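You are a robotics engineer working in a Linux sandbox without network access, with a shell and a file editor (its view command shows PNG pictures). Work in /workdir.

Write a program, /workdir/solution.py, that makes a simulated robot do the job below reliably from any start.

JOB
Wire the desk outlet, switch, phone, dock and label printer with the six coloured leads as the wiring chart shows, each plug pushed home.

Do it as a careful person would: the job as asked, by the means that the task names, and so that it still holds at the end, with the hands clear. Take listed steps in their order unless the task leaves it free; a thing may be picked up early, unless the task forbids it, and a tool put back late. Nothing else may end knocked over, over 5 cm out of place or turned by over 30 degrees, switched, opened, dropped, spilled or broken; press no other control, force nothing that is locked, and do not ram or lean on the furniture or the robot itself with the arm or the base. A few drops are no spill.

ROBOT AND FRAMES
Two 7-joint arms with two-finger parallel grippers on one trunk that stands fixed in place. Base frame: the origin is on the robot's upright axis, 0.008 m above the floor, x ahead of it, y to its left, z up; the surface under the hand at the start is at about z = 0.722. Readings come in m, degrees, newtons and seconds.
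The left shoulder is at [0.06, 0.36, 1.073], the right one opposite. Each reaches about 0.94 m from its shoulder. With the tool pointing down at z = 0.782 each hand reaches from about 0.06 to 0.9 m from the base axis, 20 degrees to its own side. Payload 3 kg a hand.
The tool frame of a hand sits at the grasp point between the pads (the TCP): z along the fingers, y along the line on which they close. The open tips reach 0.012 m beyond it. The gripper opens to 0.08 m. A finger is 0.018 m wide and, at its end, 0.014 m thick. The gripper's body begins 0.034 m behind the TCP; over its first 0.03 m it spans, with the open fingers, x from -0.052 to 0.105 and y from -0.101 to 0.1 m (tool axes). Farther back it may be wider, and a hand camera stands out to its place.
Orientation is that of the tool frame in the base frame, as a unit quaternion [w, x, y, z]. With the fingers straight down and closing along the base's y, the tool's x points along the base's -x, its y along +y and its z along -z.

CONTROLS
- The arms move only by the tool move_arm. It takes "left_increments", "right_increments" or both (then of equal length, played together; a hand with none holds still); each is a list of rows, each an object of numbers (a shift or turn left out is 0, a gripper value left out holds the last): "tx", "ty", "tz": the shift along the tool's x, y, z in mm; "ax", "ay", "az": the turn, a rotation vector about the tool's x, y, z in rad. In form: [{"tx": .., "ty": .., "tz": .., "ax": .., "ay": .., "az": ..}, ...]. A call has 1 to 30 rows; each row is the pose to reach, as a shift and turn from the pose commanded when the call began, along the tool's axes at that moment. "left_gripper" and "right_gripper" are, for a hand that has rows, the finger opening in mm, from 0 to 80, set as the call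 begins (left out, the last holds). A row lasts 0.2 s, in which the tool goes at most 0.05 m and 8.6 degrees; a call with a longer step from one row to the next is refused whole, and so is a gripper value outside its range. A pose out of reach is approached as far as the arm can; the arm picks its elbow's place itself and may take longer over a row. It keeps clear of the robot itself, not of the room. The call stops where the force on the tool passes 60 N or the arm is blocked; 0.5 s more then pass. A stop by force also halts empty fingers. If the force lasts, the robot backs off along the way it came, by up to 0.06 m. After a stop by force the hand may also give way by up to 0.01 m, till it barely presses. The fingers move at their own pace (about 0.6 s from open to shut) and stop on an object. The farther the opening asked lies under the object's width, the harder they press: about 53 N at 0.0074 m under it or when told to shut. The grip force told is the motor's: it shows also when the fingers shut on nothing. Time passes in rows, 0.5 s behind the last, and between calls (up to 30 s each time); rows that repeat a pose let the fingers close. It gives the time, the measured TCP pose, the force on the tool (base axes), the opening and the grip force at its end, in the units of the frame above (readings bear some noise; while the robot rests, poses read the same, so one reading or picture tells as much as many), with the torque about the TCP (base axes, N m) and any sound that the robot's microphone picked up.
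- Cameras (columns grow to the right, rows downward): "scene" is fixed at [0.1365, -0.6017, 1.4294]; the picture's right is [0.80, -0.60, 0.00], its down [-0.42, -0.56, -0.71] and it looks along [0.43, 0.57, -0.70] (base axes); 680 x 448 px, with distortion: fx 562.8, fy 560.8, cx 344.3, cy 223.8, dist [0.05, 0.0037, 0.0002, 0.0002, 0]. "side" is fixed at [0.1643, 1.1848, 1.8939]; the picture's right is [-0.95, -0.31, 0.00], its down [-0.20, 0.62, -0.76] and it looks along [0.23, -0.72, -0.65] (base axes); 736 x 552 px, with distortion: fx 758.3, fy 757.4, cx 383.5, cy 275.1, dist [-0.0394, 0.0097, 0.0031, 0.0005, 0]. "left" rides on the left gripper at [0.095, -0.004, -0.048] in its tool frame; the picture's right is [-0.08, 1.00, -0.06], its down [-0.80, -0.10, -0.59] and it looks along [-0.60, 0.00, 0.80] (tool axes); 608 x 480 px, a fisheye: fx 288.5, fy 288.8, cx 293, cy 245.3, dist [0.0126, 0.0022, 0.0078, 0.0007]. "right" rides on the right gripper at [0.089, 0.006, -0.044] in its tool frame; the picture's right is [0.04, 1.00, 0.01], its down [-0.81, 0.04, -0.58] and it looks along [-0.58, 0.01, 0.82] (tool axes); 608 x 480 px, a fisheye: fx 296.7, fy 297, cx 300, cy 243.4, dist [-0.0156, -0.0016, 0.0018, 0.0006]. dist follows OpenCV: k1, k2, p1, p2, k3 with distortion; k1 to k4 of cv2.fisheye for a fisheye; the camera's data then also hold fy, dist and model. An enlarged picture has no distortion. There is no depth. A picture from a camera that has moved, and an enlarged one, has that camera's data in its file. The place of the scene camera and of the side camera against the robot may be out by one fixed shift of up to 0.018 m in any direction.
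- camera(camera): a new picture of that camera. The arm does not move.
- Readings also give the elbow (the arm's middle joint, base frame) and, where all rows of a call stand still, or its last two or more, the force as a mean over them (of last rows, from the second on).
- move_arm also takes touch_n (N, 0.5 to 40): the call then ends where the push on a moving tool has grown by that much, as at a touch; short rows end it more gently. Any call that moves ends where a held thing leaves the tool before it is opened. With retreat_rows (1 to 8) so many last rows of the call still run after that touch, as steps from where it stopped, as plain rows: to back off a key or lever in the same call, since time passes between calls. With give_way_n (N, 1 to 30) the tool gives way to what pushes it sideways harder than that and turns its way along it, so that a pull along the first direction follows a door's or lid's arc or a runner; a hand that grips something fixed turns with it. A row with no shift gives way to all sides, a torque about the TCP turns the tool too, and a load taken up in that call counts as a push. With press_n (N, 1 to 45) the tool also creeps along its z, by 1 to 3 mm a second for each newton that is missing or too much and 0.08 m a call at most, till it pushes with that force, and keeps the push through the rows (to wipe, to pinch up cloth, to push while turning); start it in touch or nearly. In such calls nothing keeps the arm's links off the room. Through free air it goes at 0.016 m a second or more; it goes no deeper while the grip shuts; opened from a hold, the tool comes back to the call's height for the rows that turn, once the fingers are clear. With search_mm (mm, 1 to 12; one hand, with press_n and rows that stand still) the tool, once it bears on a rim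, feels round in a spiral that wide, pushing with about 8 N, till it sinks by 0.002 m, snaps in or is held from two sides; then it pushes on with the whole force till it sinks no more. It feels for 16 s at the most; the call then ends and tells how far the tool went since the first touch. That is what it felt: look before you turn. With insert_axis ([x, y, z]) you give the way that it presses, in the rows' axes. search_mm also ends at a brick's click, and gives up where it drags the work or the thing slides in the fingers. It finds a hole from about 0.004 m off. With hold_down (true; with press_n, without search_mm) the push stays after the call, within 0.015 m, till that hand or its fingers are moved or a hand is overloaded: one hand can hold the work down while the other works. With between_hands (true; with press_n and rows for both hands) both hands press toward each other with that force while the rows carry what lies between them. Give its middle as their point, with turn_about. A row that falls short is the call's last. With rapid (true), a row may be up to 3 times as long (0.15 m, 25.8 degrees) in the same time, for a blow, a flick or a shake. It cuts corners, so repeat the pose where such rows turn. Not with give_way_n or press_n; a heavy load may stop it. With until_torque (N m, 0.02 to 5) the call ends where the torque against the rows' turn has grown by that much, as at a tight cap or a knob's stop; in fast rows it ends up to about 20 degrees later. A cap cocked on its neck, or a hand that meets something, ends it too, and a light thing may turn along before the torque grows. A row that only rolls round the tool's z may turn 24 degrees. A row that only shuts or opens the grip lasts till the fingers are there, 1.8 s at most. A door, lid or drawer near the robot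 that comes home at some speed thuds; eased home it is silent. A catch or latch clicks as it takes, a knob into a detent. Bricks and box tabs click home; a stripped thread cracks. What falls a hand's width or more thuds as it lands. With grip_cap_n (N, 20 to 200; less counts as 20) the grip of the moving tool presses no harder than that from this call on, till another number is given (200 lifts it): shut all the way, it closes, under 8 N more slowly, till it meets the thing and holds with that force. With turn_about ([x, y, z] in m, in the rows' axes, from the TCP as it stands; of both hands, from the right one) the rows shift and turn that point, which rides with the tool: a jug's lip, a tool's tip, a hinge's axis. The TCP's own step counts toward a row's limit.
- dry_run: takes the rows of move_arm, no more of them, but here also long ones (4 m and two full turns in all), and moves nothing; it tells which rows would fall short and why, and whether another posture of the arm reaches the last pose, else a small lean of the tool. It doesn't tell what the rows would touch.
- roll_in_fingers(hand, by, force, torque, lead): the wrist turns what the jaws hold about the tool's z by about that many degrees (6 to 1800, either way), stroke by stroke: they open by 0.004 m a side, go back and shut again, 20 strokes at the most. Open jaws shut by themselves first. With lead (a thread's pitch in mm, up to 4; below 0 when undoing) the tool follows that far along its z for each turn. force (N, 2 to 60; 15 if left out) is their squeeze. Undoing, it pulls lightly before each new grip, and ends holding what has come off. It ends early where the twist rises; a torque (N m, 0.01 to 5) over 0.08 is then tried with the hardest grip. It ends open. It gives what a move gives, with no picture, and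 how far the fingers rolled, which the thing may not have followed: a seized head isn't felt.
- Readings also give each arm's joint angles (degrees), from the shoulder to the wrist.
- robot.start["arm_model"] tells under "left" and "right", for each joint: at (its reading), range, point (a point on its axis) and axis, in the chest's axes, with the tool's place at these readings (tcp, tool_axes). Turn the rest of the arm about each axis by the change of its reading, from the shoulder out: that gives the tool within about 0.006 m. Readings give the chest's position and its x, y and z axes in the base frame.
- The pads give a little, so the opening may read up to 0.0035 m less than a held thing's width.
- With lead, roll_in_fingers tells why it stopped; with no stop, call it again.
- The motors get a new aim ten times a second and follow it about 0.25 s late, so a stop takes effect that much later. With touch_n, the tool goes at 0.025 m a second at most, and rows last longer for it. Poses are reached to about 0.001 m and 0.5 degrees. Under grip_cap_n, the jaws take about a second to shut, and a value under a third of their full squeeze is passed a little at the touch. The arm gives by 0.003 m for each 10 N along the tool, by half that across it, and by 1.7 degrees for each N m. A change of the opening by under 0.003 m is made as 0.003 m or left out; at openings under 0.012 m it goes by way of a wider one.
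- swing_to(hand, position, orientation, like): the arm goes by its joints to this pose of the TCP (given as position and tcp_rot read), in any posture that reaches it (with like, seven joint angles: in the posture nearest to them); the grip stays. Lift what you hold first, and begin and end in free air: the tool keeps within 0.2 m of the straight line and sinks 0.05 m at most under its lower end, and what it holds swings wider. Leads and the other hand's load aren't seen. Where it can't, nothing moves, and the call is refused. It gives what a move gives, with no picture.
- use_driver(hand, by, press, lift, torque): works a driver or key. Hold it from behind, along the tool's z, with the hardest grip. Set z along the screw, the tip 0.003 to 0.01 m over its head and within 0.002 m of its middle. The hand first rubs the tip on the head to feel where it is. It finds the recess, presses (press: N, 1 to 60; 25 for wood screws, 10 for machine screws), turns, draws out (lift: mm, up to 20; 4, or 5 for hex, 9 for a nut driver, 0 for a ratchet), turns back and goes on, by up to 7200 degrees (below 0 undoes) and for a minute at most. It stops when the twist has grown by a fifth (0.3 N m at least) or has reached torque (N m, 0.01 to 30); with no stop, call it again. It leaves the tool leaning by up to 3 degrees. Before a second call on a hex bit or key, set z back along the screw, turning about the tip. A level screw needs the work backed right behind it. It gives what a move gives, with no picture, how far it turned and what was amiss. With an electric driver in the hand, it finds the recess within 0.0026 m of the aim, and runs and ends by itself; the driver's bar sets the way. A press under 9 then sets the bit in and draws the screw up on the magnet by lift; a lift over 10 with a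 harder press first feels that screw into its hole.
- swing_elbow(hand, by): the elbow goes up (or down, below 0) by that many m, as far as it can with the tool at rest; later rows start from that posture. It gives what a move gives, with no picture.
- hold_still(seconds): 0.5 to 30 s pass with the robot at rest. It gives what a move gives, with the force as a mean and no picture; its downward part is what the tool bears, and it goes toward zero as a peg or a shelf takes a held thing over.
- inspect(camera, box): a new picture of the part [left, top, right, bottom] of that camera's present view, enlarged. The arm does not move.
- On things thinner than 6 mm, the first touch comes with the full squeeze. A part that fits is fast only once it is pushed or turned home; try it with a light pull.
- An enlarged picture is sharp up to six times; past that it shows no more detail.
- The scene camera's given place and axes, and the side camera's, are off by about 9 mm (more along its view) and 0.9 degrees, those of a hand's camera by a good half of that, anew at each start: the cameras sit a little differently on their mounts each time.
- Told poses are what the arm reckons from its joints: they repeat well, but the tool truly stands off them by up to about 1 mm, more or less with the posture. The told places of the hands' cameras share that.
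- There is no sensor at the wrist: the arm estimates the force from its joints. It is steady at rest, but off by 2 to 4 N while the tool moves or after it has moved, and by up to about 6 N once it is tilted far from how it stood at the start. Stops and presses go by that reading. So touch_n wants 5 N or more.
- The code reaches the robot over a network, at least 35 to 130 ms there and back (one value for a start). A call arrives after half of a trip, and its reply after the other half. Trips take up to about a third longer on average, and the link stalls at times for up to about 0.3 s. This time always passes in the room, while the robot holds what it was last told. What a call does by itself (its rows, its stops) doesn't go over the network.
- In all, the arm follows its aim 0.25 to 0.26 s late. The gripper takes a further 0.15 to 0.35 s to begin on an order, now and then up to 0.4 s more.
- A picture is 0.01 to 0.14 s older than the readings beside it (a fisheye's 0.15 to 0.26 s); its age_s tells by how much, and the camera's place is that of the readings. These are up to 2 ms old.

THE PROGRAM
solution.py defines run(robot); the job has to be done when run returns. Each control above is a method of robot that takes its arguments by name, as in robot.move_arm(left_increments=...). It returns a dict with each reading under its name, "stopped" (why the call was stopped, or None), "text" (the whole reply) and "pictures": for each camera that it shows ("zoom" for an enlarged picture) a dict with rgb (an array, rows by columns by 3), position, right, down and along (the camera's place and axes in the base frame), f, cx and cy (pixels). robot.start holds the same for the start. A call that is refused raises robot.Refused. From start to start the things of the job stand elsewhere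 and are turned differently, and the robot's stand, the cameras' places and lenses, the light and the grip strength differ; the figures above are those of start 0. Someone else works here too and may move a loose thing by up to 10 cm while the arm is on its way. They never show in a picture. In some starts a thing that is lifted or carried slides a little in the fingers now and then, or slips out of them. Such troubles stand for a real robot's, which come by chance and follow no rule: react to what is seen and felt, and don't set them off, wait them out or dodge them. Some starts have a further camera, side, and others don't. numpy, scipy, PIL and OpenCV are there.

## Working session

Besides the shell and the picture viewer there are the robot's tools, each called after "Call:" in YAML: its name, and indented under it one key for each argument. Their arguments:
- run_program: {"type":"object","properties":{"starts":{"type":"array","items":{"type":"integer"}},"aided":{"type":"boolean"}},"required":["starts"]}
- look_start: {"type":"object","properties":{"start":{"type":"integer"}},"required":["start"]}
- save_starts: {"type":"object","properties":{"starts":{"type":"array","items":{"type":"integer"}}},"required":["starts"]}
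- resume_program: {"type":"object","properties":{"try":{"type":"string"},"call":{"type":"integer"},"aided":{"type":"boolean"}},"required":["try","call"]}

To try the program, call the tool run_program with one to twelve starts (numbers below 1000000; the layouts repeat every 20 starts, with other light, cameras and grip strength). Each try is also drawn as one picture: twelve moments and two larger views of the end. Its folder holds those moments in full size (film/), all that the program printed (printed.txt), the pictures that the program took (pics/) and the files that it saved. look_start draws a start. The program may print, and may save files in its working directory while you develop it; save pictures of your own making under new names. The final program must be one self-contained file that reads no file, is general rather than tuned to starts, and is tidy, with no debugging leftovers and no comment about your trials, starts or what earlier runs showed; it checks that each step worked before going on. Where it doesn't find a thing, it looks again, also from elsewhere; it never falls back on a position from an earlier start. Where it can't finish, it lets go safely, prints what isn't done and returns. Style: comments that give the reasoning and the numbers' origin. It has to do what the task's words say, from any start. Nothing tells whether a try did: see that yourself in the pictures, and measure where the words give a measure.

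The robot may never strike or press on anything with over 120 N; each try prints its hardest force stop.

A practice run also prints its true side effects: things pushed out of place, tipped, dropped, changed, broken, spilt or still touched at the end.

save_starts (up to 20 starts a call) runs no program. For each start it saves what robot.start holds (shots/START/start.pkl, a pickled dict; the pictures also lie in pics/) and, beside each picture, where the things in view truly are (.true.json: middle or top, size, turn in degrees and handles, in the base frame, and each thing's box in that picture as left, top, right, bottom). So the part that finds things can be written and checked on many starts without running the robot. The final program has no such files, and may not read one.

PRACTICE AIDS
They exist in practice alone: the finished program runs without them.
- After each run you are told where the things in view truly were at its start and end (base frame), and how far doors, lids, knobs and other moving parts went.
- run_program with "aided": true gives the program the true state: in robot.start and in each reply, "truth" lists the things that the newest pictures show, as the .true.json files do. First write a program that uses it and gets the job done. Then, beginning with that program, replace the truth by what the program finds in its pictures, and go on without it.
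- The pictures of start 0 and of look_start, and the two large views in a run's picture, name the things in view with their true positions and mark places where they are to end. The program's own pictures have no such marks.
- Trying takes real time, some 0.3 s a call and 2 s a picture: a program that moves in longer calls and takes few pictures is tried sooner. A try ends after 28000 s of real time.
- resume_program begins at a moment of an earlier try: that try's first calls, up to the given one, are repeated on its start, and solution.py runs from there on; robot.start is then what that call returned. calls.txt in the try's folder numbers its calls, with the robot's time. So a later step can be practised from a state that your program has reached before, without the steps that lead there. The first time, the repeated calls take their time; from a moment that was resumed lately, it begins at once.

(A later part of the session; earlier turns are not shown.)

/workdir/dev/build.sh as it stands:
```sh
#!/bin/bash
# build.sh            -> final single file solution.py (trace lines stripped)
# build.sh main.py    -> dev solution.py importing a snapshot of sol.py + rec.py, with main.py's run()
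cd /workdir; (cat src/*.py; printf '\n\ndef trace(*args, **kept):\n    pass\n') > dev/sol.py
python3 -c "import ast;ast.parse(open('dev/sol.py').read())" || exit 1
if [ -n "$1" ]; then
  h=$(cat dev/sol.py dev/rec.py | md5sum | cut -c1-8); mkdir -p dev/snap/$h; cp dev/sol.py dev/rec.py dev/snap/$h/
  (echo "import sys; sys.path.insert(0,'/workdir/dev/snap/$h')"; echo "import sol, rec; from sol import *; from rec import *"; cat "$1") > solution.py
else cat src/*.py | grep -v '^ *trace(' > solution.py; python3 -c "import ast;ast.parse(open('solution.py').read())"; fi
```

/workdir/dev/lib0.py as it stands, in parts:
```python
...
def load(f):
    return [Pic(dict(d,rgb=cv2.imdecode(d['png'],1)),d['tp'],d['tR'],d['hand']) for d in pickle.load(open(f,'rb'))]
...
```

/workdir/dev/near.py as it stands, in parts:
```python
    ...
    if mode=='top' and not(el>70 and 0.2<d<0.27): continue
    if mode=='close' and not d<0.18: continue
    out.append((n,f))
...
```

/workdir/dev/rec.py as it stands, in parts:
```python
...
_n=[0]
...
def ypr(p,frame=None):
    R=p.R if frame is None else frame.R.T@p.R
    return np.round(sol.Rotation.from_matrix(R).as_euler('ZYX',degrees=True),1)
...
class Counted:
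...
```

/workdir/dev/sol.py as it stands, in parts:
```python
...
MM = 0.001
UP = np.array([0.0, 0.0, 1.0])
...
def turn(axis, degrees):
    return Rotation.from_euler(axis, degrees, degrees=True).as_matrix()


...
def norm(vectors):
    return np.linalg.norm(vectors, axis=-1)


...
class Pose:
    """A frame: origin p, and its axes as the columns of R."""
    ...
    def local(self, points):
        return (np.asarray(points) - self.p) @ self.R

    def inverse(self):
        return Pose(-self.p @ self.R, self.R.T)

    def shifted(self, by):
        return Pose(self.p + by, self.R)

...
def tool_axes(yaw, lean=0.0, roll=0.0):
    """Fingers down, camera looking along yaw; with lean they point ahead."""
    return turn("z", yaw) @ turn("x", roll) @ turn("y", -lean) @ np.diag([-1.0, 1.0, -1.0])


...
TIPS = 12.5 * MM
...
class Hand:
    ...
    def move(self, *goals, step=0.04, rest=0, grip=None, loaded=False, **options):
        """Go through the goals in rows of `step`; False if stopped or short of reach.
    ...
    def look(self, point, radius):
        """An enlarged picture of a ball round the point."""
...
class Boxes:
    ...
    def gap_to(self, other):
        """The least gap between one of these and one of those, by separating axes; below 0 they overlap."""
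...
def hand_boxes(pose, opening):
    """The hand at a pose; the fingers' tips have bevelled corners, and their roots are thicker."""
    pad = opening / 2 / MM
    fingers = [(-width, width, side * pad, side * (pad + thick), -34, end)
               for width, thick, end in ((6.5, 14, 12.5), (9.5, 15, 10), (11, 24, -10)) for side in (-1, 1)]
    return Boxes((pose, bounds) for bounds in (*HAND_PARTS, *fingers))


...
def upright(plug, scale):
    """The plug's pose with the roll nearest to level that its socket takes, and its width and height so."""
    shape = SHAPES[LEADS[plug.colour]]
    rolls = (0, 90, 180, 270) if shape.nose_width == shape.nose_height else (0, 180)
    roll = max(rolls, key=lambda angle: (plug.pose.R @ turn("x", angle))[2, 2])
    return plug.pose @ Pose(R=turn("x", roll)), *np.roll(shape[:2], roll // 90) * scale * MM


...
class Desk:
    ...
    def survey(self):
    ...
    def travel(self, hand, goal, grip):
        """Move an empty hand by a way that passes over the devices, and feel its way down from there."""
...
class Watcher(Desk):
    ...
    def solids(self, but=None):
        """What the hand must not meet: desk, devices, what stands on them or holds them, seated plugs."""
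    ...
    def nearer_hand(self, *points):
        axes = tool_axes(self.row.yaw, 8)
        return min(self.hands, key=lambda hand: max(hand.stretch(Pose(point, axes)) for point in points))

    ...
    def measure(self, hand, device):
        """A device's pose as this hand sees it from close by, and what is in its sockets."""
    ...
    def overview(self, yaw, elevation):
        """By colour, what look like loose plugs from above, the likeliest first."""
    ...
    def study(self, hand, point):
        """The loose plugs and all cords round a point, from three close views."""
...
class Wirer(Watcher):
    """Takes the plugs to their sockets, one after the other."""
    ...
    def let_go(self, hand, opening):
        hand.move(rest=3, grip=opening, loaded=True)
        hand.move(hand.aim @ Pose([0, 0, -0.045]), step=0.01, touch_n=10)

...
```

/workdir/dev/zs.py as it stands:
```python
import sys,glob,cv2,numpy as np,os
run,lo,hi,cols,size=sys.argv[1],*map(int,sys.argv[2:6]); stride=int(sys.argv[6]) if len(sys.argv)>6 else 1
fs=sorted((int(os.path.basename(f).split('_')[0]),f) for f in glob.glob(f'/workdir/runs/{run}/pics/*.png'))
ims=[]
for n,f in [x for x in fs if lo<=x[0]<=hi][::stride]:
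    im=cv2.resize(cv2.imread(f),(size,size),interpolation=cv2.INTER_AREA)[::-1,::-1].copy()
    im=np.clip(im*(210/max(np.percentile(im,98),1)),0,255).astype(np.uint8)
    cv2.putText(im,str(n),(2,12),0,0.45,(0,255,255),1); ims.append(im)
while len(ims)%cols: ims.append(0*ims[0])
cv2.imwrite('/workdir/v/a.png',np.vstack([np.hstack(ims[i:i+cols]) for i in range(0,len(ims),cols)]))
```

View /workdir/v/a.png

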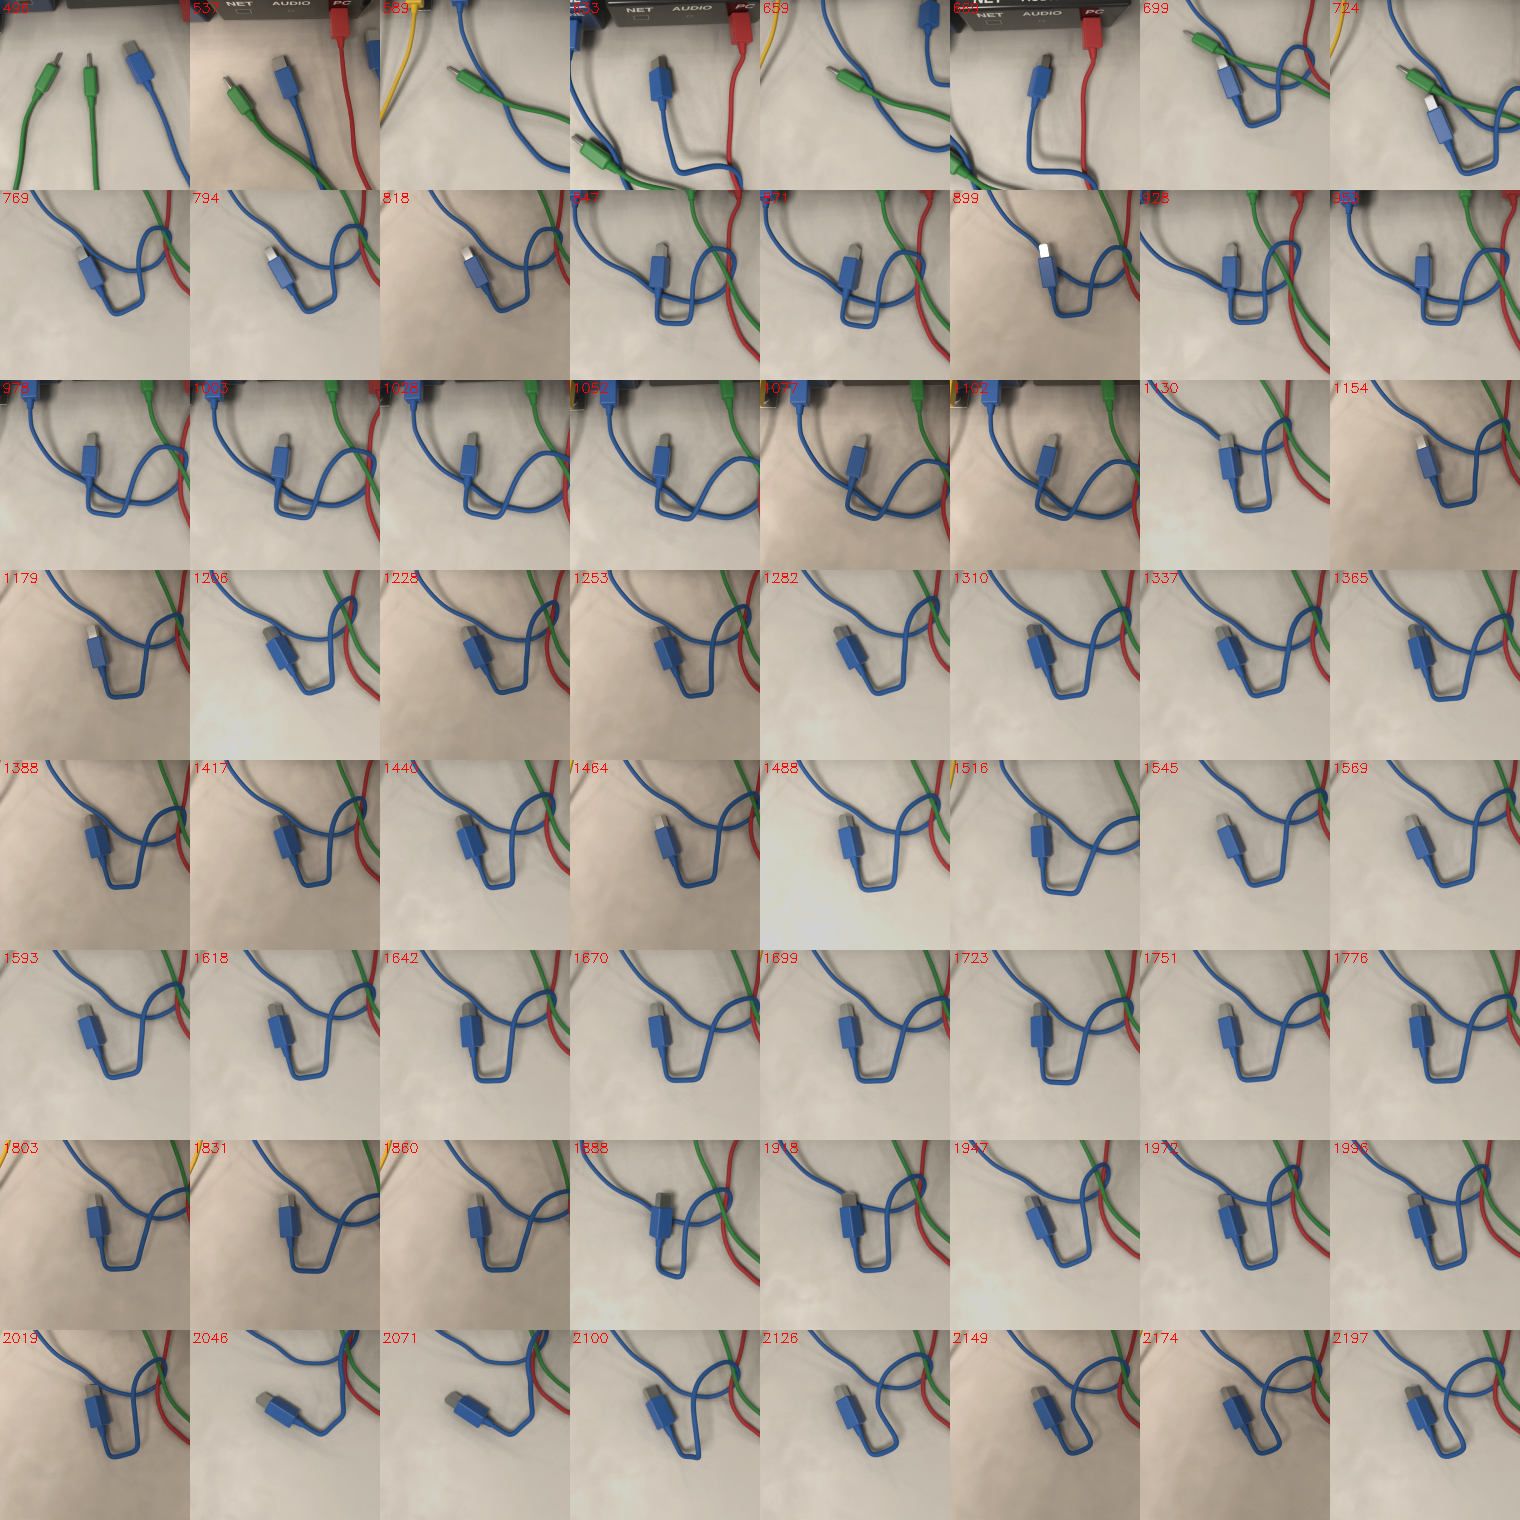

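```bash
cd /workdir && sed -i "s/    if mode=='close' and not d<0.18: continue/    if mode=='close' and not d<0.18: continue\n    if mode=='far' and not(el>70 and d>0.29): continue/" dev/near.py && python3 dev/near.py 031_start200 0.5 -0.08 0.729 0 760 5 300 far 2>&1 | tail
```

```text
16 [131, 179, 227, 269, 312, 356, 401, 446, 488, 529, 569, 621, 647, 687, 712, 757]
```

View /workdir/v/a.png

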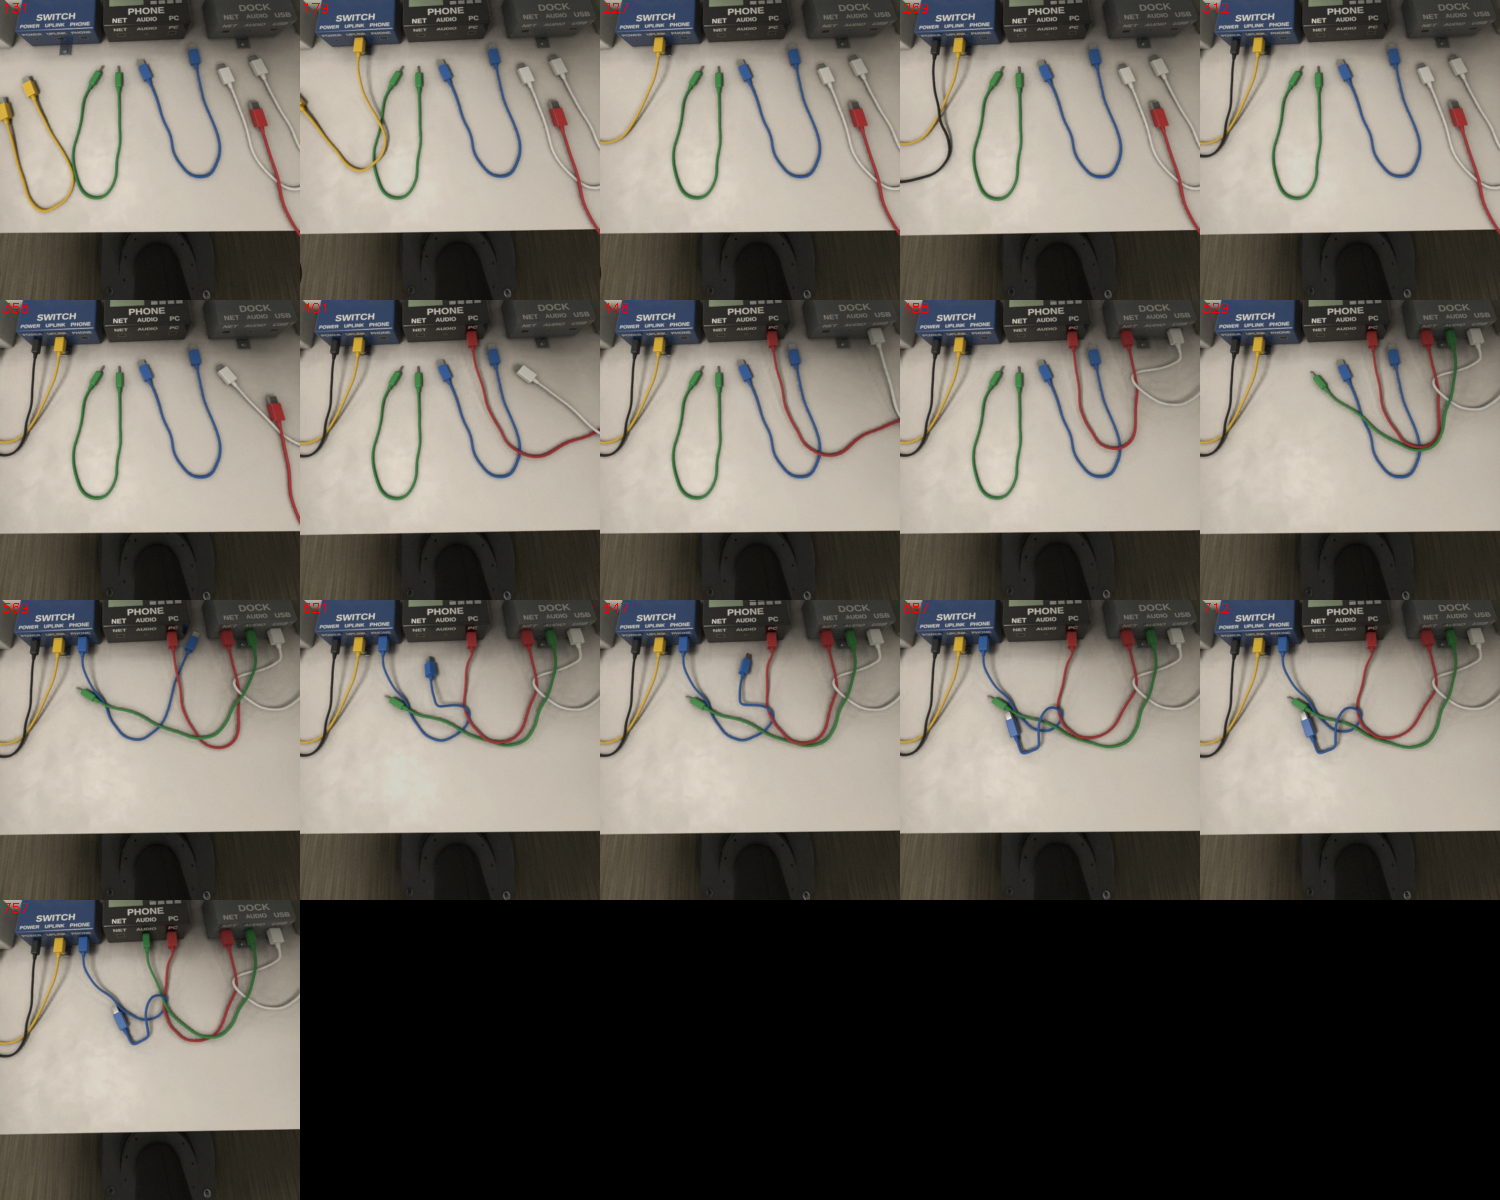

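```bash
cd /workdir && python3 dev/zs.py 031_start200 576 684 10 150 2>&1 | tail -3; python3 - <<'E' 2>&1 | tail -120
import glob,os
calls=[l.split() for l in open('/workdir/runs/031_start200/calls.txt')]
pics=sorted(int(os.path.basename(f).split('_')[0]) for f in glob.glob('/workdir/runs/031_start200/pics/*.png'))
pics=[p for p in pics if p>0]
k=0; out=[]
for c in calls:
    tag=''
    if c[3] in('inspect','camera'):
        tag=f'p{pics[k]}'; k+=1
    if 560<=int(c[0])<=670: out.append(f'{c[0]}:{c[1]}'+(':'+tag if tag else '')+(' '+' '.join(c[4:]) if len(c)>4 else ''))
print(' | '.join(out))
E
```

```text
560:1155.7:p619 | 561:1158.6 | 562:1158.7:p621 | 563:1162.2 | 564:1165.2 | 565:1165.3:p624 | 566:1170.8 | 567:1174.8 | 568:1174.8:p627 | 569:1177.5 | 570:1177.6:p629 | 571:1181.4 | 572:1181.5:p631 | 573:1184.3 | 574:1184.4:p633 | 575:1187.2 | 576:1187.3:p635 | 577:1192.0 | 578:1196.6 | 579:1201.6 | 580:1203.2 | 581:1207.4 | 582:1210.7 | 583:1215.2 | 584:1218.0 | 585:1218.1:p645 | 586:1220.7 | 587:1220.8:p647 | 588:1224.4 | 589:1228.1 | 590:1228.4:p650 | 591:1233.7 | 592:1237.8 | 593:1237.8:p653 | 594:1240.4 | 595:1240.5:p655 | 596:1244.4 | 597:1244.5:p657 | 598:1247.3 | 599:1247.4:p659 | 600:1250.2 | 601:1250.3:p661 | 602:1255.8 | 603:1255.9:p663 | 604:1258.5 | 605:1258.6:p665 | 606:1262.3 | 607:1262.4:p667 | 608:1265.2 | 609:1265.3:p669 | 610:1268.2 | 611:1268.3:p671 | 612:1272.8 | 613:1277.0 | 614:1280.0 | 615:1281.8 | 616:1284.0 | 617:1289.0 | 618:1294.0 | 619:1294.8 | 620:1296.2 | 621:1298.6 | 622:1302.2 | 623:1305.3 | 624:1305.5:p685 | 625:1308.1 | 626:1308.1:p687 | 627:1311.7 | 628:1314.7 | 629:1314.8:p690 | 630:1319.4 | 631:1323.4 | 632:1323.5:p693 | 633:1326.1 | 634:1326.2:p695 | 635:1330.0 | 636:1330.2:p697 | 637:1333.0 | 638:1333.1:p699 | 639:1335.9 | 640:1336.0:p701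 | 641:1340.7 | 642:1345.5 | 643:1350.5 | 644:1354.7 | 645:1357.9 | 646:1362.5 | 647:1365.7 | 648:1365.8:p710 | 649:1368.6 | 650:1368.7:p712 | 651:1372.1 | 652:1375.1 | 653:1375.2:p715 | 654:1379.9 | 655:1383.9 | 656:1384.0:p718 | 657:1386.6 | 658:1386.7:p720 | 659:1390.5 | 660:1390.6:p722 | 661:1393.4 | 662:1393.5:p724 | 663:1396.3 | 664:1396.4:p726 | 665:1400.6 | 666:1405.0 | 667:1405.1:p729 | 668:1408.5 | 669:1410.1 | 670:1415.2
```

View /workdir/v/a.png

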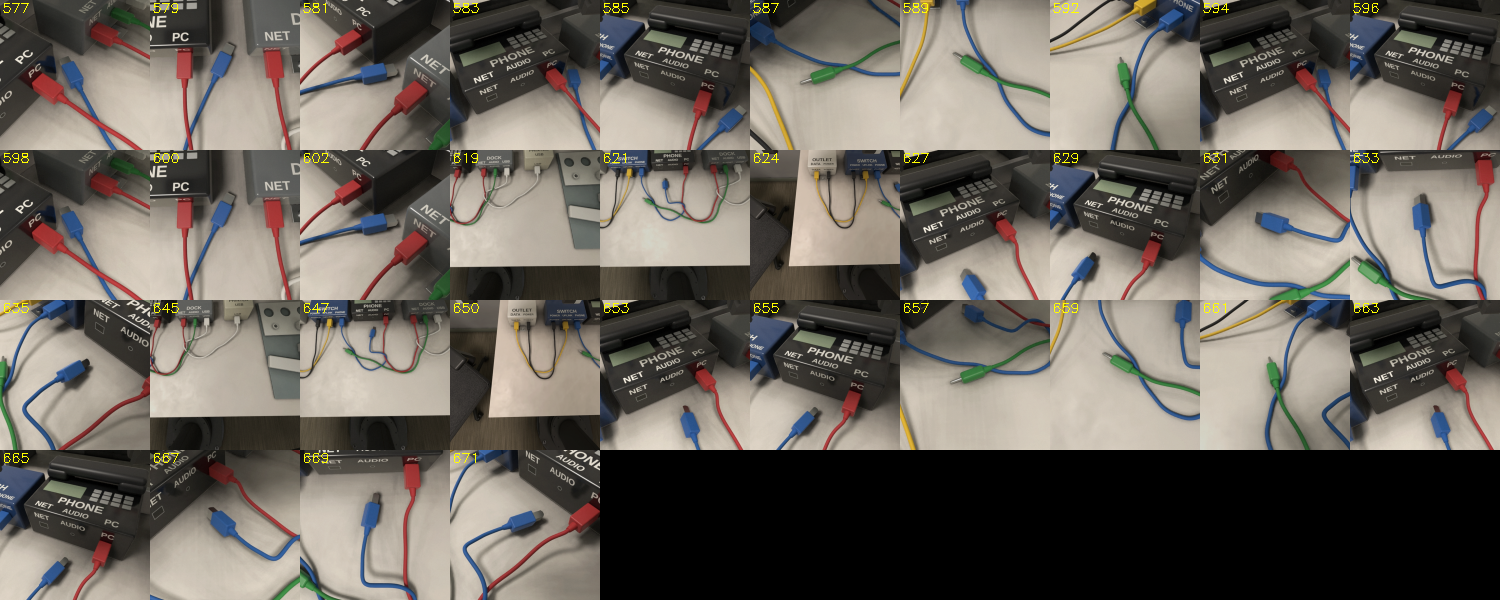

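```bash
cd /workdir; cat dev/m_all.py dev/resume.sh; cat dev/rec.py | head -90
```

```text
def run(robot):
    sol.trace=rec.trace
    sol.run(Counted(robot))
#!/bin/bash
# resume.sh RUN CALL [max results] [keep setbacks 0/1] -> dev solution.py for resume_program
cat > /workdir/dev/m_resume.py <<P
def run(robot):
    w=restore(robot,'$1',$2,${3:-99})
    if not ${4:-0}: w.setbacks=[]
    try: w.wire()
    except Stuck as e: print('STUCK',e)
    print('home',sum(map(w.is_home,w.colours)))
P
/workdir/dev/build.sh dev/m_resume.py
import sys, sol, pickle, os, cv2, numpy as np, copyreg, time, glob, functools
np.set_printoptions(precision=4,suppress=True,linewidth=170)
def _mkview(d,png,p,R):
    v=sol.View(dict(d,rgb=cv2.imdecode(png,1))); v.pose=sol.Pose(p,R); return v
def _redview(v):
    if not hasattr(v,'png'): v.png=cv2.imencode('.png',v.rgb)[1]
    return _mkview,({k:x for k,x in v.shot.items() if k!='rgb'},v.png,v.pose.p,v.pose.R)
copyreg.pickle(sol.View,_redview)
_devs={}
def _mkdev(name,pose,scale):
    import copy
    if name not in _devs: _devs[name]=sol.Device(name)
    d=object.__new__(sol.Device); d.__dict__.update(_devs[name].__dict__); d.pose,d.scale=pose,scale; return d
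copyreg.pickle(sol.Device,lambda d:(_mkdev,(d.name,d.pose,d.scale)))
def _state(o): return {k:v for k,v in o.__dict__.items() if k not in('robot','lens','reading','views')}
sol.Hand.__getstate__=_state; sol.Desk.__getstate__=_state
_n=[0]
def keep(tag,**kw):
    os.makedirs('keep',exist_ok=True); _n[0]+=1
    pickle.dump(kw,open(f'keep/{_n[0]:03d}_{tag}.pkl','wb')); return _n[0]
def kept(pattern): 
    for f in sorted(glob.glob('/workdir/runs/'+pattern)): yield f,pickle.load(open(f,'rb'))
sys.tracebacklimit=6
def log(*a):
    with open('log.txt','a') as f: print(*a,file=f)
def ypr(p,frame=None):
    R=p.R if frame is None else frame.R.T@p.R
    return np.round(sol.Rotation.from_matrix(R).as_euler('ZYX',degrees=True),1)
def draw_fit(v,colour,scale,pose,crop=0.035,size=240,label='',nose=True,spacing=0.0014):
    P=sol.outline(v,sol.plug_parts(colour,scale),pose,spacing,nose)[0]
    c=v.project(pose.p); k=size/2/(crop/v.pixel_at(pose.p))
    M=np.array([[-k,0,size/2+k*c[0]],[0,-k,size/2+k*c[1]]])
    im=cv2.warpAffine(v.rgb[...,::-1].copy(),M,(size,size),flags=cv2.INTER_LINEAR)
    im=np.clip(im*(200/max(np.percentile(im,98),1)),0,255).astype(np.uint8)
    for u in v.project(pose(P)): cv2.circle(im,np.rint((M@np.r_[u,1])*16).astype(int),14,(255,0,255),-1,cv2.LINE_AA,4)
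    cv2.putText(im,label,(2,12),0,0.42,(0,255,255),1)
    return im
_t0=time.time(); ROBOT=[None]; NCALL=[0]
def _fmt(a):
    if isinstance(a,np.ndarray): return '['+' '.join('%.1f'%v for v in a.ravel())+']'
    if isinstance(a,tuple) and a and isinstance(a[0],float): return _fmt(np.array(a))
    if isinstance(a,float): return '%.2f'%a
    return str(a)
_gaps=[]
def trace(tag,*a,**k):
    extra=''
    if tag=='gap': _gaps.extend(a); return
    if tag=='measure': a=(*a,*_gaps); _gaps.clear()
    if k: extra='#%d'%keep(tag,**k)
    if tag=='plan':
        g=k['grasp']; extra+=' ypr'+_fmt(ypr(k['plug'].pose,k['desk'].row))
        if g: H=sol.as_gripped(g.pose,sol.upright(k['plug'],1)[0]); G=H.inverse(); extra+=(' SIDLE%.0f'%(g.pose.local(g.entry.p)[1]*1000) if g.entry else '')+' cost %.1f crowd %.1f lean %.0f grip%s open %.0f stance%s'%(g.cost,g.crowding,np.degrees(np.arcsin(G.R[0,2])),_fmt(G.p*1000),g.opening*1000,_fmt(ypr(g.pose@H,k['desk'].row)))
        else: extra+=' NO GRASP'
    if tag in('scan','study'): extra+=' '+' '.join('%s%.2f%s'%(p.colour[:3],p.score,np.rint(k['desk'].row.local(p.pose.p)*1000).astype(int).tolist()) for p in k['plugs']).replace(', ',',')
    log('%d|%ds'%(NCALL[0],time.time()-_t0),tag,*map(_fmt,a),extra)
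class Counted:
    def __init__(s,r): s.r=r
    def __getattr__(s,n):
        f=getattr(s.r,n)
        if n in('start','Refused'): return f
        def g(**k):
            NCALL[0]+=1; r=f(**k); t=r.get('text','')
            odd=[l for l in t.splitlines() if not l.startswith(('time_s','left_','right_','chest','heard: snap','picture')) and l.strip() and 'allow a turn' not in l]
            if n=='move_arm':
                h='left' if 'left_increments' in k else 'right'
                with open('moves.txt','a') as o: print(NCALL[0],h,len(k[h+'_increments']),{a:b for a,b in k.items() if 'incr' not in a and 'axis' not in a},r[h+'_position'],r[h+'_ft_force'],r[h+'_opening'],r[h+'_grip_force'],r[h+'_joint angles'],odd,file=o)
            return r
        return g
def pic(path,fix=np.zeros(6)):
    import json
    d=json.load(open(path[:-4]+'.json')); d['rgb']=cv2.imread(path)[...,::-1].copy(); return sol.View(d,fix)

class Enough(Exception): pass
def restore(robot,run,call,results=99):
    import re
    n=[int(m[1]) for l in open(f'/workdir/runs/{run}/log.txt') for m in [re.search(r'#(\d+)',l)] if m and int(l.split('|')[0])<=call and l.split()[1] not in('pinch',)][-1]
    w=next(kept(f'{run}/keep/{n:03d}_*'))[1]['desk']; R=Counted(robot); NCALL[0]=call
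    new=sol.Wirer(R)
    for h,o in zip(new.hands,w.hands): h.fix=o.fix
    for k,v in w.__dict__.items():
        if k not in('left','right','hands','active'): setattr(new,k,v)
    for d in new.devices.values(): d.seen_by=None
    count=[0]
    def tr(tag,*a,**k):
        trace(tag,*a,**k); count[0]+=tag=='RESULT'
        if count[0]>=results: raise sol.Stuck('enough')
    sol.trace=tr
    return new
```

```bash
cd /workdir && cat src/d_plugs.py
```

```text
# ------------------------------------------------------------------ the plugs

# In mm at scale 1, from calibrated close views: width, height and corner radius of the body, and
# length, width and height of the nose. A plug's frame lies in the middle of its
# body, x toward the nose and z up.
Shape = namedtuple("Shape", "width height corner nose nose_width nose_height")
SHAPES = {"net": Shape(15.4, 13.4, 1.3, 12.5, 11.7, 8.1), "usb": Shape(17.3, 10.6, 1.3, 9.0, 12.0, 4.5),
          "power": Shape(12.4, 11.6, 3.0, 9.0, 5.5, 5.5), "audio": Shape(11.4, 10.4, 3.0, 13.3, 3.5, 3.5)}
BODY, BOOT, CORD = 26.6, 8.6, 4.0


def ramp(values, zero, one):
    return np.clip((values - zero) / (one - zero), 0, 1)


@lru_cache(maxsize=8)
def likeness(view, pixel):
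    """For each lead's colour, a map from 0 to 1 of how much a picture looks like it."""
    rgb = blur(view.rgb.astype(np.float32), 0.8) + 4
    light = rgb.mean(2)
    # Most of any picture is desk or hand, both grey: the median tint is the camera's cast.
    rgb /= np.median((rgb / light[..., None])[::4, ::4].reshape(-1, 3), 0)
    hue, saturation = hue_and_saturation(rgb)
    vivid = ramp(saturation, 0.22, 0.45)
    # Between the fingers, where the view is closest, a plug's glossy top mirrors them and looks dull.
    tinted = ramp(saturation, 0.08, 0.22) if pixel < 0.15 * MM else vivid
    maps = {colour: tinted * ramp(abs(wrap(hue - middle)), 36, 24) for colour, middle in HUES.items()}
    # Black and white are judged against the desk round about, as the arms cast wide shadows.
    small = cv2.resize(light, None, fx=pixel / (2 * MM), fy=pixel / (2 * MM), interpolation=cv2.INTER_AREA)
    desk = cv2.resize(cv2.medianBlur(np.clip(small, 0, 255).astype(np.uint8), 23).astype(np.float32), light.shape[::-1])
    maps["black"] = (1 - vivid) * ramp(light / desk, 0.7, 0.5)
    maps["white"] = (1 - vivid) * ramp(light / desk, 1.02, 1.12)
    # A white cord may be no lighter than the desk, but it is lighter than its own shaded flanks.
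    disk = cv2.getStructuringElement(cv2.MORPH_ELLIPSE, (int(6 * MM / pixel) | 1,) * 2)
    ridge = ramp(light / cv2.morphologyEx(light, cv2.MORPH_OPEN, disk), 1.04, 1.1)
    maps["white cord"] = (1 - vivid) * ridge * ramp(light / np.maximum(desk, 0.6 * np.median(desk)), 0.85, 0.95)
    maps["black cord"] = (1 - vivid) * ramp(light / desk, 0.55, 0.4)
    return maps


def rounded_pixel(view, point):
    """A pixel's size in steps of 1.4, so that the maps made for one point serve for others."""
    return 2 ** (round(2 * np.log2(view.pixel_at(point))) / 2)


def likeness_at(view, point):
    return likeness(view, rounded_pixel(view, point))


def plug_kernels(shape, pixel):
    """Filters for a plug seen from above, by heading: body and boot alike, their flanks and the nose not."""
    reach = int(34 / pixel)
    v, u = np.mgrid[-reach:reach + 1, -reach:reach + 1] * pixel
    for angle in range(-180, 180, 6):
        x, y = np.tensordot(turn("z", -angle)[:2, :2], [-v, -u], 1)
        side, behind = abs(y) - shape.width / 2, -x - BODY / 2
        zones = ((1.0, (abs(x) < BODY / 2 - 1) & (side < -1)),
                 (0.5, (behind > 0) & (behind < BOOT + 5) & (abs(y) < CORD / 2)),
                 (-0.6, (abs(x) < BODY / 2) & (side > 2) & (side < 6)),
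                 (-0.5, (behind > 3) & (behind < BOOT + 5) & (abs(y) > 4.5) & (abs(y) < 9)),
                 (-0.6, (x > BODY / 2 + 2) & (x < BODY / 2 + 9) & (abs(y) < 3)))
        yield angle, sum(weight * zone / zone.sum() for weight, zone in zones).astype(np.float32) / 1.5


def spot_plugs(view, sheet, colour, scale):
    """Likely plugs of a colour on a level sheet, as (score, pose), the best first."""
    seen = view.flatten(sheet, likeness_at(view, sheet.centre)[colour], cv2.BORDER_CONSTANT)
    angles, kernels = zip(*plug_kernels(SHAPES[LEADS[colour]], sheet.pixel / MM / scale))
    scores = np.array([cv2.filter2D(seen, -1, kernel) for kernel in kernels])
    best = scores.max(0) * view.shows(sheet.points(), 20 * MM / view.pixel_at(sheet.centre))
    peaks = (best > 0.42) & (best == cv2.dilate(best, np.ones((int(19 * MM / sheet.pixel),) * 2)))
    yaws = heading(-sheet.axes[1]) + np.array(angles)[scores.argmax(0)]
    found = [(best[v, u], Pose(sheet.point((u, v)), turn("z", yaws[v, u]))) for v, u in zip(*np.nonzero(peaks))]
    return sorted(found, key=lambda plug: -plug[0])


def rounded_box(size, radius):
    """Points on the corners of a box with round edges."""
    steps = np.array([step for step in itertools.product(range(5), repeat=3) if sum(step) == 4], float)
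    corner = np.array(size) / 2 - radius + radius * unit(steps)
    return np.concatenate([corner * signs for signs in itertools.product((-1, 1), repeat=3)])


@lru_cache(maxsize=None)
def plug_parts(colour, scale):
    """Points whose convex hulls are a plug's body, nose, boot and the first bit of its cord."""
    shape, angles = SHAPES[LEADS[colour]], np.radians(np.arange(0, 360, 20))

    def section(x, width, height):
        if width == height:
            return np.c_[np.full(len(angles), x), np.cos(angles) * width / 2, np.sin(angles) * width / 2]
        return np.array([[x, y * width / 2, z * height / 2] for y in (-1, 1) for z in (-1, 1)])

    tip, size = BODY / 2 + shape.nose, np.array([shape.nose_width, shape.nose_height])
    # The last 2 mm of a nose taper; the boot is a cone from 7.3 to 5.2 mm across.
    parts = ([rounded_box((BODY, shape.width, shape.height), shape.corner)],
             [section(BODY / 2, *size), section(tip - 2, *size), section(tip, *(size - 1.8))],
             [section(-BODY / 2, 7.3, 7.3), section(-BODY / 2 - BOOT, 5.2, 5.2)],
             [section(-BODY / 2 - BOOT, CORD, CORD), section(-BODY / 2 - BOOT - 20, 2 * CORD, 2 * CORD) - 2 * UP])
    return [np.concatenate(part) * scale * MM for part in parts]


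def inside_hull(points, corners):
    """How far, in pixels, points lie inside the convex hull of the corners."""
    lines = ConvexHull(corners).equations
    return -(points @ lines[:, :2].T + lines[:, 2]).max(1)


def outline(view, parts, pose, spacing, nose=True):
    """Points along the plug's outline in a view, in its own frame; outward normals; which are on the nose."""
    eye, pixel = pose.local(view.pose.p), view.pixel_at(pose.p)
    pictured, found = [view.project(pose(part)) for part in parts], []
    for index, covers in enumerate(((2, 3), (0,), (0, 3))):
        ring = ConvexHull(pictured[index]).vertices
        ring = np.r_[ring, ring[0]]
        way = np.r_[0, np.cumsum(norm(np.diff(pictured[index][ring], axis=0)))] * pixel
        stations = np.arange(0, way[-1], spacing)
        points = np.array([np.interp(stations, way, values) for values in parts[index][ring].T]).T
        along = np.diff(parts[index][ring], axis=0)[np.searchsorted(way, stations, "right") - 1]
        uv, shows = view.project(pose(points)), np.full(len(points), nose or index != 1)
        for other in covers:
            shows &= inside_hull(uv, pictured[other]) * pixel < -0.3 * MM
        found.append(np.c_[points, unit(np.cross(along, points - eye)), np.full(len(points), index == 1)][shows])
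    found = np.concatenate(found)
    return found[:, :3], found[:, 3:6], found[:, 6] > 0


def edge_evidence(view, colour, points, normals, metal, band, reach):
    """From 0 to 1, how much the picture looks like the plug's rim at steps of band / 2 along the normals."""
    image = edge_layers(view, colour, rounded_pixel(view, points[0]), band)
    along = unit(np.cross(normals, points - view.pose.p))
    lines = points[:, None] + normals[:, None] * np.arange(-reach - 4, reach + 5)[:, None] * band / 2
    strip = np.mean([cv2.remap(image, view.project(lines + along[:, None] * k * 0.4 * MM).astype(np.float32), None,
                               cv2.INTER_LINEAR, borderMode=cv2.BORDER_REPLICATE) for k in (-1, 0, 1)], 0)
    step = norm(strip[:, 3:-5, :3] - strip[:, 5:-3, :3])
    # Weak and strong edges count nearly alike, down to the level of the grain.
    edge = step / (ndimage.maximum_filter1d(step, 7) + 0.04)
    inner, outer = strip[:, :-8, 3], strip[:, 8:, 3]
    alike = np.where(metal[:, None], 1 - inner, (1 + inner - outer) / 2 * (0.5 + 0.5 * inner))
    # White and black differ so little from desk and fingers that mostly their edges have to tell.
    by_colour = 0.9 if colour in HUES else 0.5
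    return edge * (1 - by_colour + by_colour * alike)


@lru_cache(maxsize=12)
def edge_layers(view, colour, pixel, band):
    layers = blur(np.dstack([view.rgb.astype(np.float32), likeness(view, pixel)[colour]]), max(0.4 * band / pixel, 0.5))
    layers[..., :3] = np.log(layers[..., :3] + 12)
    return layers


def fit_plug(views, colour, scale, guess, spread, floor=-np.inf, bands=(2.4, 1.5, 1.0, 0.7), nose=True):
    """The pose whose outline lies best on the edges in the views, and how well, from 0 to 1.

    A cloud of poses round the guess (spread: mm and degrees along its axes) is drawn again and
    again round its best members, while the edges are sought in ever narrower bands (mm)."""
    parts, dice, pose = plug_parts(colour, scale), np.random.default_rng(0), guess
    spread = np.r_[np.array(spread[:3]) * MM, np.radians(spread[3:])]
    reach, half = 12, parts[0].max(0)
    for band in np.array(bands) * MM:
        tables, slopes = [], []
        for view in views:
            points, normals, metal = outline(view, parts, pose, 2 * bands[-1] * MM, nose)
            tables.append(edge_evidence(view, colour, pose(points), normals @ pose.R.T, metal, band, reach))
            slopes.append(np.c_[normals, np.cross(points, normals)] / (band / 2))
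        table, slopes, so_far = np.concatenate(tables).astype(np.float32), np.concatenate(slopes), guess.twist_to(pose)

        def match(twists):
            columns = (twists @ slopes.T + reach).astype(np.float32)
            return cv2.remap(table, columns, np.indices(columns.shape, np.float32)[1], cv2.INTER_LINEAR).mean(1)

        middle, root = np.zeros(6), np.diag(spread * np.sqrt(band / MM / bands[0]))
        for _ in range(8):
            twists = middle + dice.standard_normal((500, 6)) @ root.T
            upward = pose.R[2] + np.cross(pose.R[2], twists[:, 3:])
            sunk = floor - (pose(twists[:, :3])[:, 2] - abs(upward) @ half)
            strayed = norm((so_far + twists) / spread)
            merit = match(twists) - 0.03 * np.maximum(sunk / MM - 1.5, 0) - 0.004 * strayed ** 2
            best = twists[np.argsort(merit)[-30:]]
            root = np.linalg.cholesky(0.8 * (best - middle).T @ (best - middle) / len(best) + 0.2 * root @ root.T)
            middle = best.mean(0)
        pose = pose.nudged(middle)
    return float(match(middle[None])[0]), pose


Plug = namedtuple("Plug", "colour score pose")
# In three views real plugs fit with 0.6 to 0.8, bends of cord and clutter with 0.4 at most.
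GOOD_FIT = 0.5
# In one view from afar, uncovered plugs fit with 0.58 and more, other things seldom with 0.5.
SURE_GUESS = 0.56


def settle_roll(views, colour, scale, pose):
    """A plug's pose with its roll judged view by view. Between views the arm errs by up to 2 mm,
    which hides whether a plug lies flat or on its side; single views favour the truth by about 0.1."""
    options = []
    for roll, doubt in ((0, 0.0), (90, 0.04)):
        guess = pose @ Pose(R=turn("x", roll))
        scores, poses = zip(*(fit_plug([view], colour, scale, guess, (2, 2, 2, 12, 3, 3)) for view in views))
        more = np.degrees(np.median([guess.twist_to(fitted)[3] for fitted in poses]))
        options.append((np.mean(scores) - doubt, roll + more))
    return pose @ Pose(R=turn("x", max(options)[1]))


def find_plugs(views, sheet, colours, scale, floor):
    """The plugs that the first view shows on a sheet near the desk, fitted in all the views."""
    plugs, eye = [], views[0].pose.p
    for colour in colours:
        for likely, guess in spot_plugs(views[0], sheet, colour, scale)[:4]:
            if likely < 0.52:
                break
            fits = []
            for height in (7 * MM, 18 * MM, 29 * MM):
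                place = eye + (guess.p - eye) * (floor + height - eye[2]) / (guess.p[2] - eye[2])
                showing = [view for view in views if view.shows(place, 20)]
                fits.append(fit_plug(showing, colour, scale, Pose(place, guess.R), (3, 3, 5, 25, 10, 10), floor))
                if fits[-1][0] > 0.66:
                    break
            score, pose = max(fits, key=lambda fit: fit[0])
            if score > GOOD_FIT and all(norm(pose.p - other.pose.p) > 9 * MM for other in plugs):
                plugs.append(Plug(colour, score, settle_roll(showing, colour, scale, pose)))
    return plugs


def guess_plugs(view, sheet, colour, scale):
    """What may be plugs on a sheet, by one view."""
    fits = [fit_plug([view], colour, scale, guess, (3, 3, 0.1, 15, 3, 10), bands=(2.4, 1.5, 1.0))
            for likely, guess in spot_plugs(view, sheet, colour, scale)[:7] if likely > 0.52]
    return [Plug(colour, score, pose) for score, pose in fits if score > 0.45]


def box_points(low, high, spacing):
    axes = [np.linspace(a, b, int((b - a) / spacing) + 2) for a, b in zip(low, high)]
    return np.stack(np.meshgrid(*axes), -1).reshape(-1, 3)


def plug_points(plug, scale, margin=0.0):
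    """Points that fill a plug's body, and others that fill its nose."""
    shape = SHAPES[LEADS[plug.colour]]
    body, nose = np.array([BODY, shape.width, shape.height]) / 2 + margin, np.array(shape[3:6]) / 2 + margin
    return [plug.pose((box_points(-half, half, 2.0) + [middle, 0, 0]) * scale * MM)
            for half, middle in ((body, 0), (nose, (BODY + shape.nose) / 2))]


def carve_cords(views, sheet, plugs, scale, floor):
    """By colour, the points over a sheet where two views show a cord, and the rest at least a plug hiding it."""
    layers = np.array([sheet.points() + UP * (floor + height * MM - sheet.centre[2]) for height in range(2, 46, 2)])
    grid, looks = np.concatenate(layers), dict.fromkeys(LEADS, 0)
    pixels = {view: view.project(grid).astype(np.float32) for view in views}
    for view, colour in itertools.product(views, LEADS):
        maps = likeness_at(view, sheet.centre)
        votes = np.where(maps.get(colour + " cord", maps[colour]) > 0.8, 1, -9).astype(np.float32)
        for plug in plugs:
            # A body looks like its own cord, and a metal nose like a white or a black one.
            body, nose = plug_parts(plug.colour, scale * 1.08)[:2]
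            for part, mistakable in ((body, plug.colour == colour), (nose, colour not in HUES)):
                hull = cv2.convexHull(view.project(plug.pose(part)).astype(np.int32))
                hidden = cv2.fillConvexPoly(np.zeros(votes.shape, np.uint8), hull, 1) > 0
                votes[hidden] = 0 if mistakable else np.maximum(votes[hidden], 0)
        looks[colour] += cv2.remap(votes, pixels[view], None, cv2.INTER_NEAREST)
    cords = {}
    for colour in LEADS:
        # Glints and shadows leave only crumbs; 15 mm of a cord fill some 70 points.
        pieces, _ = ndimage.label((looks[colour] >= 2).reshape(layers.shape[:3]), np.ones((3, 3, 3)))
        cords[colour] = layers[(pieces > 0) & (np.bincount(pieces.ravel())[pieces] > 70)]
    return cords


def cord_points(view, sheet, colour):
    maps = likeness_at(view, sheet.centre)
    return sheet.points()[view.flatten(sheet, maps.get(colour + " cord", maps[colour]), cv2.BORDER_CONSTANT) > 0.6]


def cord_start(plug, scale, height=None):
    """The pose, pointing along the cord, where that leaves a plug's boot, or at a height under there."""
    start = plug.pose @ Pose([-(BODY / 2 + BOOT + 2) * scale * MM, 0, 0], turn("z", 180))
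    return start.shifted(UP * (height - start.p[2])) if height else start


def follow_cord(points, start):
    """Poses 4 mm apart along a cord, from a pose whose x points along it."""
    way = [start]
    # A whole cord takes some 80 steps.
    while len(way) < 86:
        x, y, z = way[-1].local(points).T
        # Keeping the direction finds the way through crossings and across hidden stretches.
        for fan in (0.35, 0.8):
            onward = (x > 2 * MM) & (x < 25 * MM) & (np.hypot(y, z / 1.5) < 2.5 * MM + fan * x)
            if onward.sum() >= 5:
                break
        else:
            break
        spot = points[onward & (x < np.sort(x[onward])[4] + 4 * MM)].mean(0)
        ahead = unit(1.5 * way[-1].ahead + unit(spot - way[-1].p))
        way.append(Pose(spot, turn("z", heading(ahead)) @ turn("y", -np.degrees(np.arcsin(ahead[2])))))
    return way
```

```bash
cd /workdir && cat >> dev/rec.py <<'E'

def setup(robot,name):
    """A Wirer for experiments from a resumed moment: surveys once, then loads the pickle."""
    sol.trace=trace
    w=sol.Wirer(Counted(robot)); f=f'/workdir/dev/state_{name}.pkl'
    if os.path.exists(f):
        o=pickle.load(open(f,'rb'))
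        for h,g in zip(w.hands,o.hands): h.fix=g.fix
        for k,v in o.__dict__.items():
            if k not in('left','right','hands','active','attempts'): setattr(w,k,v)
    else:
        w.survey()
        for d in w.devices.values(): w.measure(w.nearer_hand(d.pose.p),d)
        pickle.dump(w,open(f,'wb'))
    for d in w.devices.values(): d.seen_by=None; d.backed_at=d.pose
    return w
E
cat > dev/m_exp.py <<'E'
def see(w,hand,p,tag,colour='blue'):
    plugs,cords=w.study(hand,p)
    mine=[q for q in plugs if q.colour==colour]
    if not mine: print(tag,'not found'); return None
    q=min(mine,key=lambda q:norm(q.pose.p-p)); pose=upright(q,w.scale)[0]
    print(tag,'#%d'%rec._n[0],np.round(w.row.local(pose.p)/MM),ypr(pose,w.row),'%.2f'%q.score)
    return pose
def grab(w,hand,pose,rho):
    yaw,pitch,roll=ypr(pose)
    st=Pose(pose.p,turn('z',yaw)@turn('y',pitch)@turn('x',rho))
    tool=st@Pose([-2*MM,0,TIPS-3*MM],tool_axes(0,8))
    while hand_boxes(tool,0.028).gap_to(w.solids())<0.5*MM: tool=tool.shifted(0.5*MM*UP)
    w.travel(hand,tool@Pose([0,0,-0.04]),grip=0.028)
    ok=hand.move(tool,step=4*MM,rest=2,touch_n=9)
    hand.move(rest=3,grip=0.0,loaded=True)
    hand.look(pose.p,0.03)
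    print('  grab',rho,ok,'tips below centre %.1f'%((TIPS-tool.local(pose.p)[2])/MM),'open %.1f'%(hand.opening/MM))
    return st
def about(st,deg,up=0): return st.shifted(up*UP)@Pose(R=turn('x',deg))@st.inverse()
def ratchet(w,hand,pose,d,over=0):
    st=grab(w,hand,pose,-19*d); t=hand.aim
    way=[about(st,0,0.004)@t]
    if over:
        way+=[about(st,19*d,0.04)@t,about(st,60*d,0.11)@t,about(st,over*d,0.125)@t]
        print('  gaps',[round(hand_boxes(x,0.02).gap_to(w.solids())/MM) for x in way])
        if min(hand_boxes(x,0.02).gap_to(w.solids()) for x in way)<0.002: way=way[:1]
        print('  over',hand.move(*way,step=5*MM,touch_n=10),hand.force); hand.look(hand.pose.p,0.06)
        way=way[-2::-1]
    end=about(st,38*d)@t
    while hand_boxes(end,0.028).gap_to(w.solids())<1*MM: end=end.shifted(0.5*MM*UP)
    print('  roll',hand.move(*way,end,step=5*MM,touch_n=10),'open %.1f'%(hand.opening/MM))
    hand.look(pose.p,0.03)
    hand.move(rest=3,grip=0.028,loaded=True); hand.look(pose.p,0.03)
    w.let_go(hand,0.028)
def run(robot):
    w=setup(robot,'200'); hand=w.right
    print({k:round(v/MM,1) for k,v in w.gaps.items()})
    found=w.overview(0,84)
    pose=see(w,hand,found['blue'][0].pose.p,'start')
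    d=-np.sign(ypr(pose)[2])
    for k in range(3):
        ratchet(w,hand,pose,d); pose=see(w,hand,pose.p,'ratchet %d'%d) or pose
    for k in range(3):
        ratchet(w,hand,pose,-d); pose=see(w,hand,pose.p,'ratchet %d'%-d) or pose
E
dev/build.sh dev/m_exp.py; python3 - <<'E' 2>&1 | tail
import glob,os
calls=[l.split() for l in open('/workdir/runs/031_start200/calls.txt')]
pics=sorted(int(os.path.basename(f).split('_')[0]) for f in glob.glob('/workdir/runs/031_start200/pics/*.png'))
pics=[p for p in pics if p>0]
k=0; out=[]
for c in calls:
    if c[3] in('inspect','camera'):
        if 729<=pics[k]<=775: out.append((c[0],pics[k]))
        k+=1
print(out)
E
```

```text
[('667', 729), ('672', 735), ('688', 751), ('690', 753), ('692', 755), ('694', 757), ('697', 760), ('700', 763), ('702', 765), ('704', 767), ('706', 769), ('708', 771)]
```

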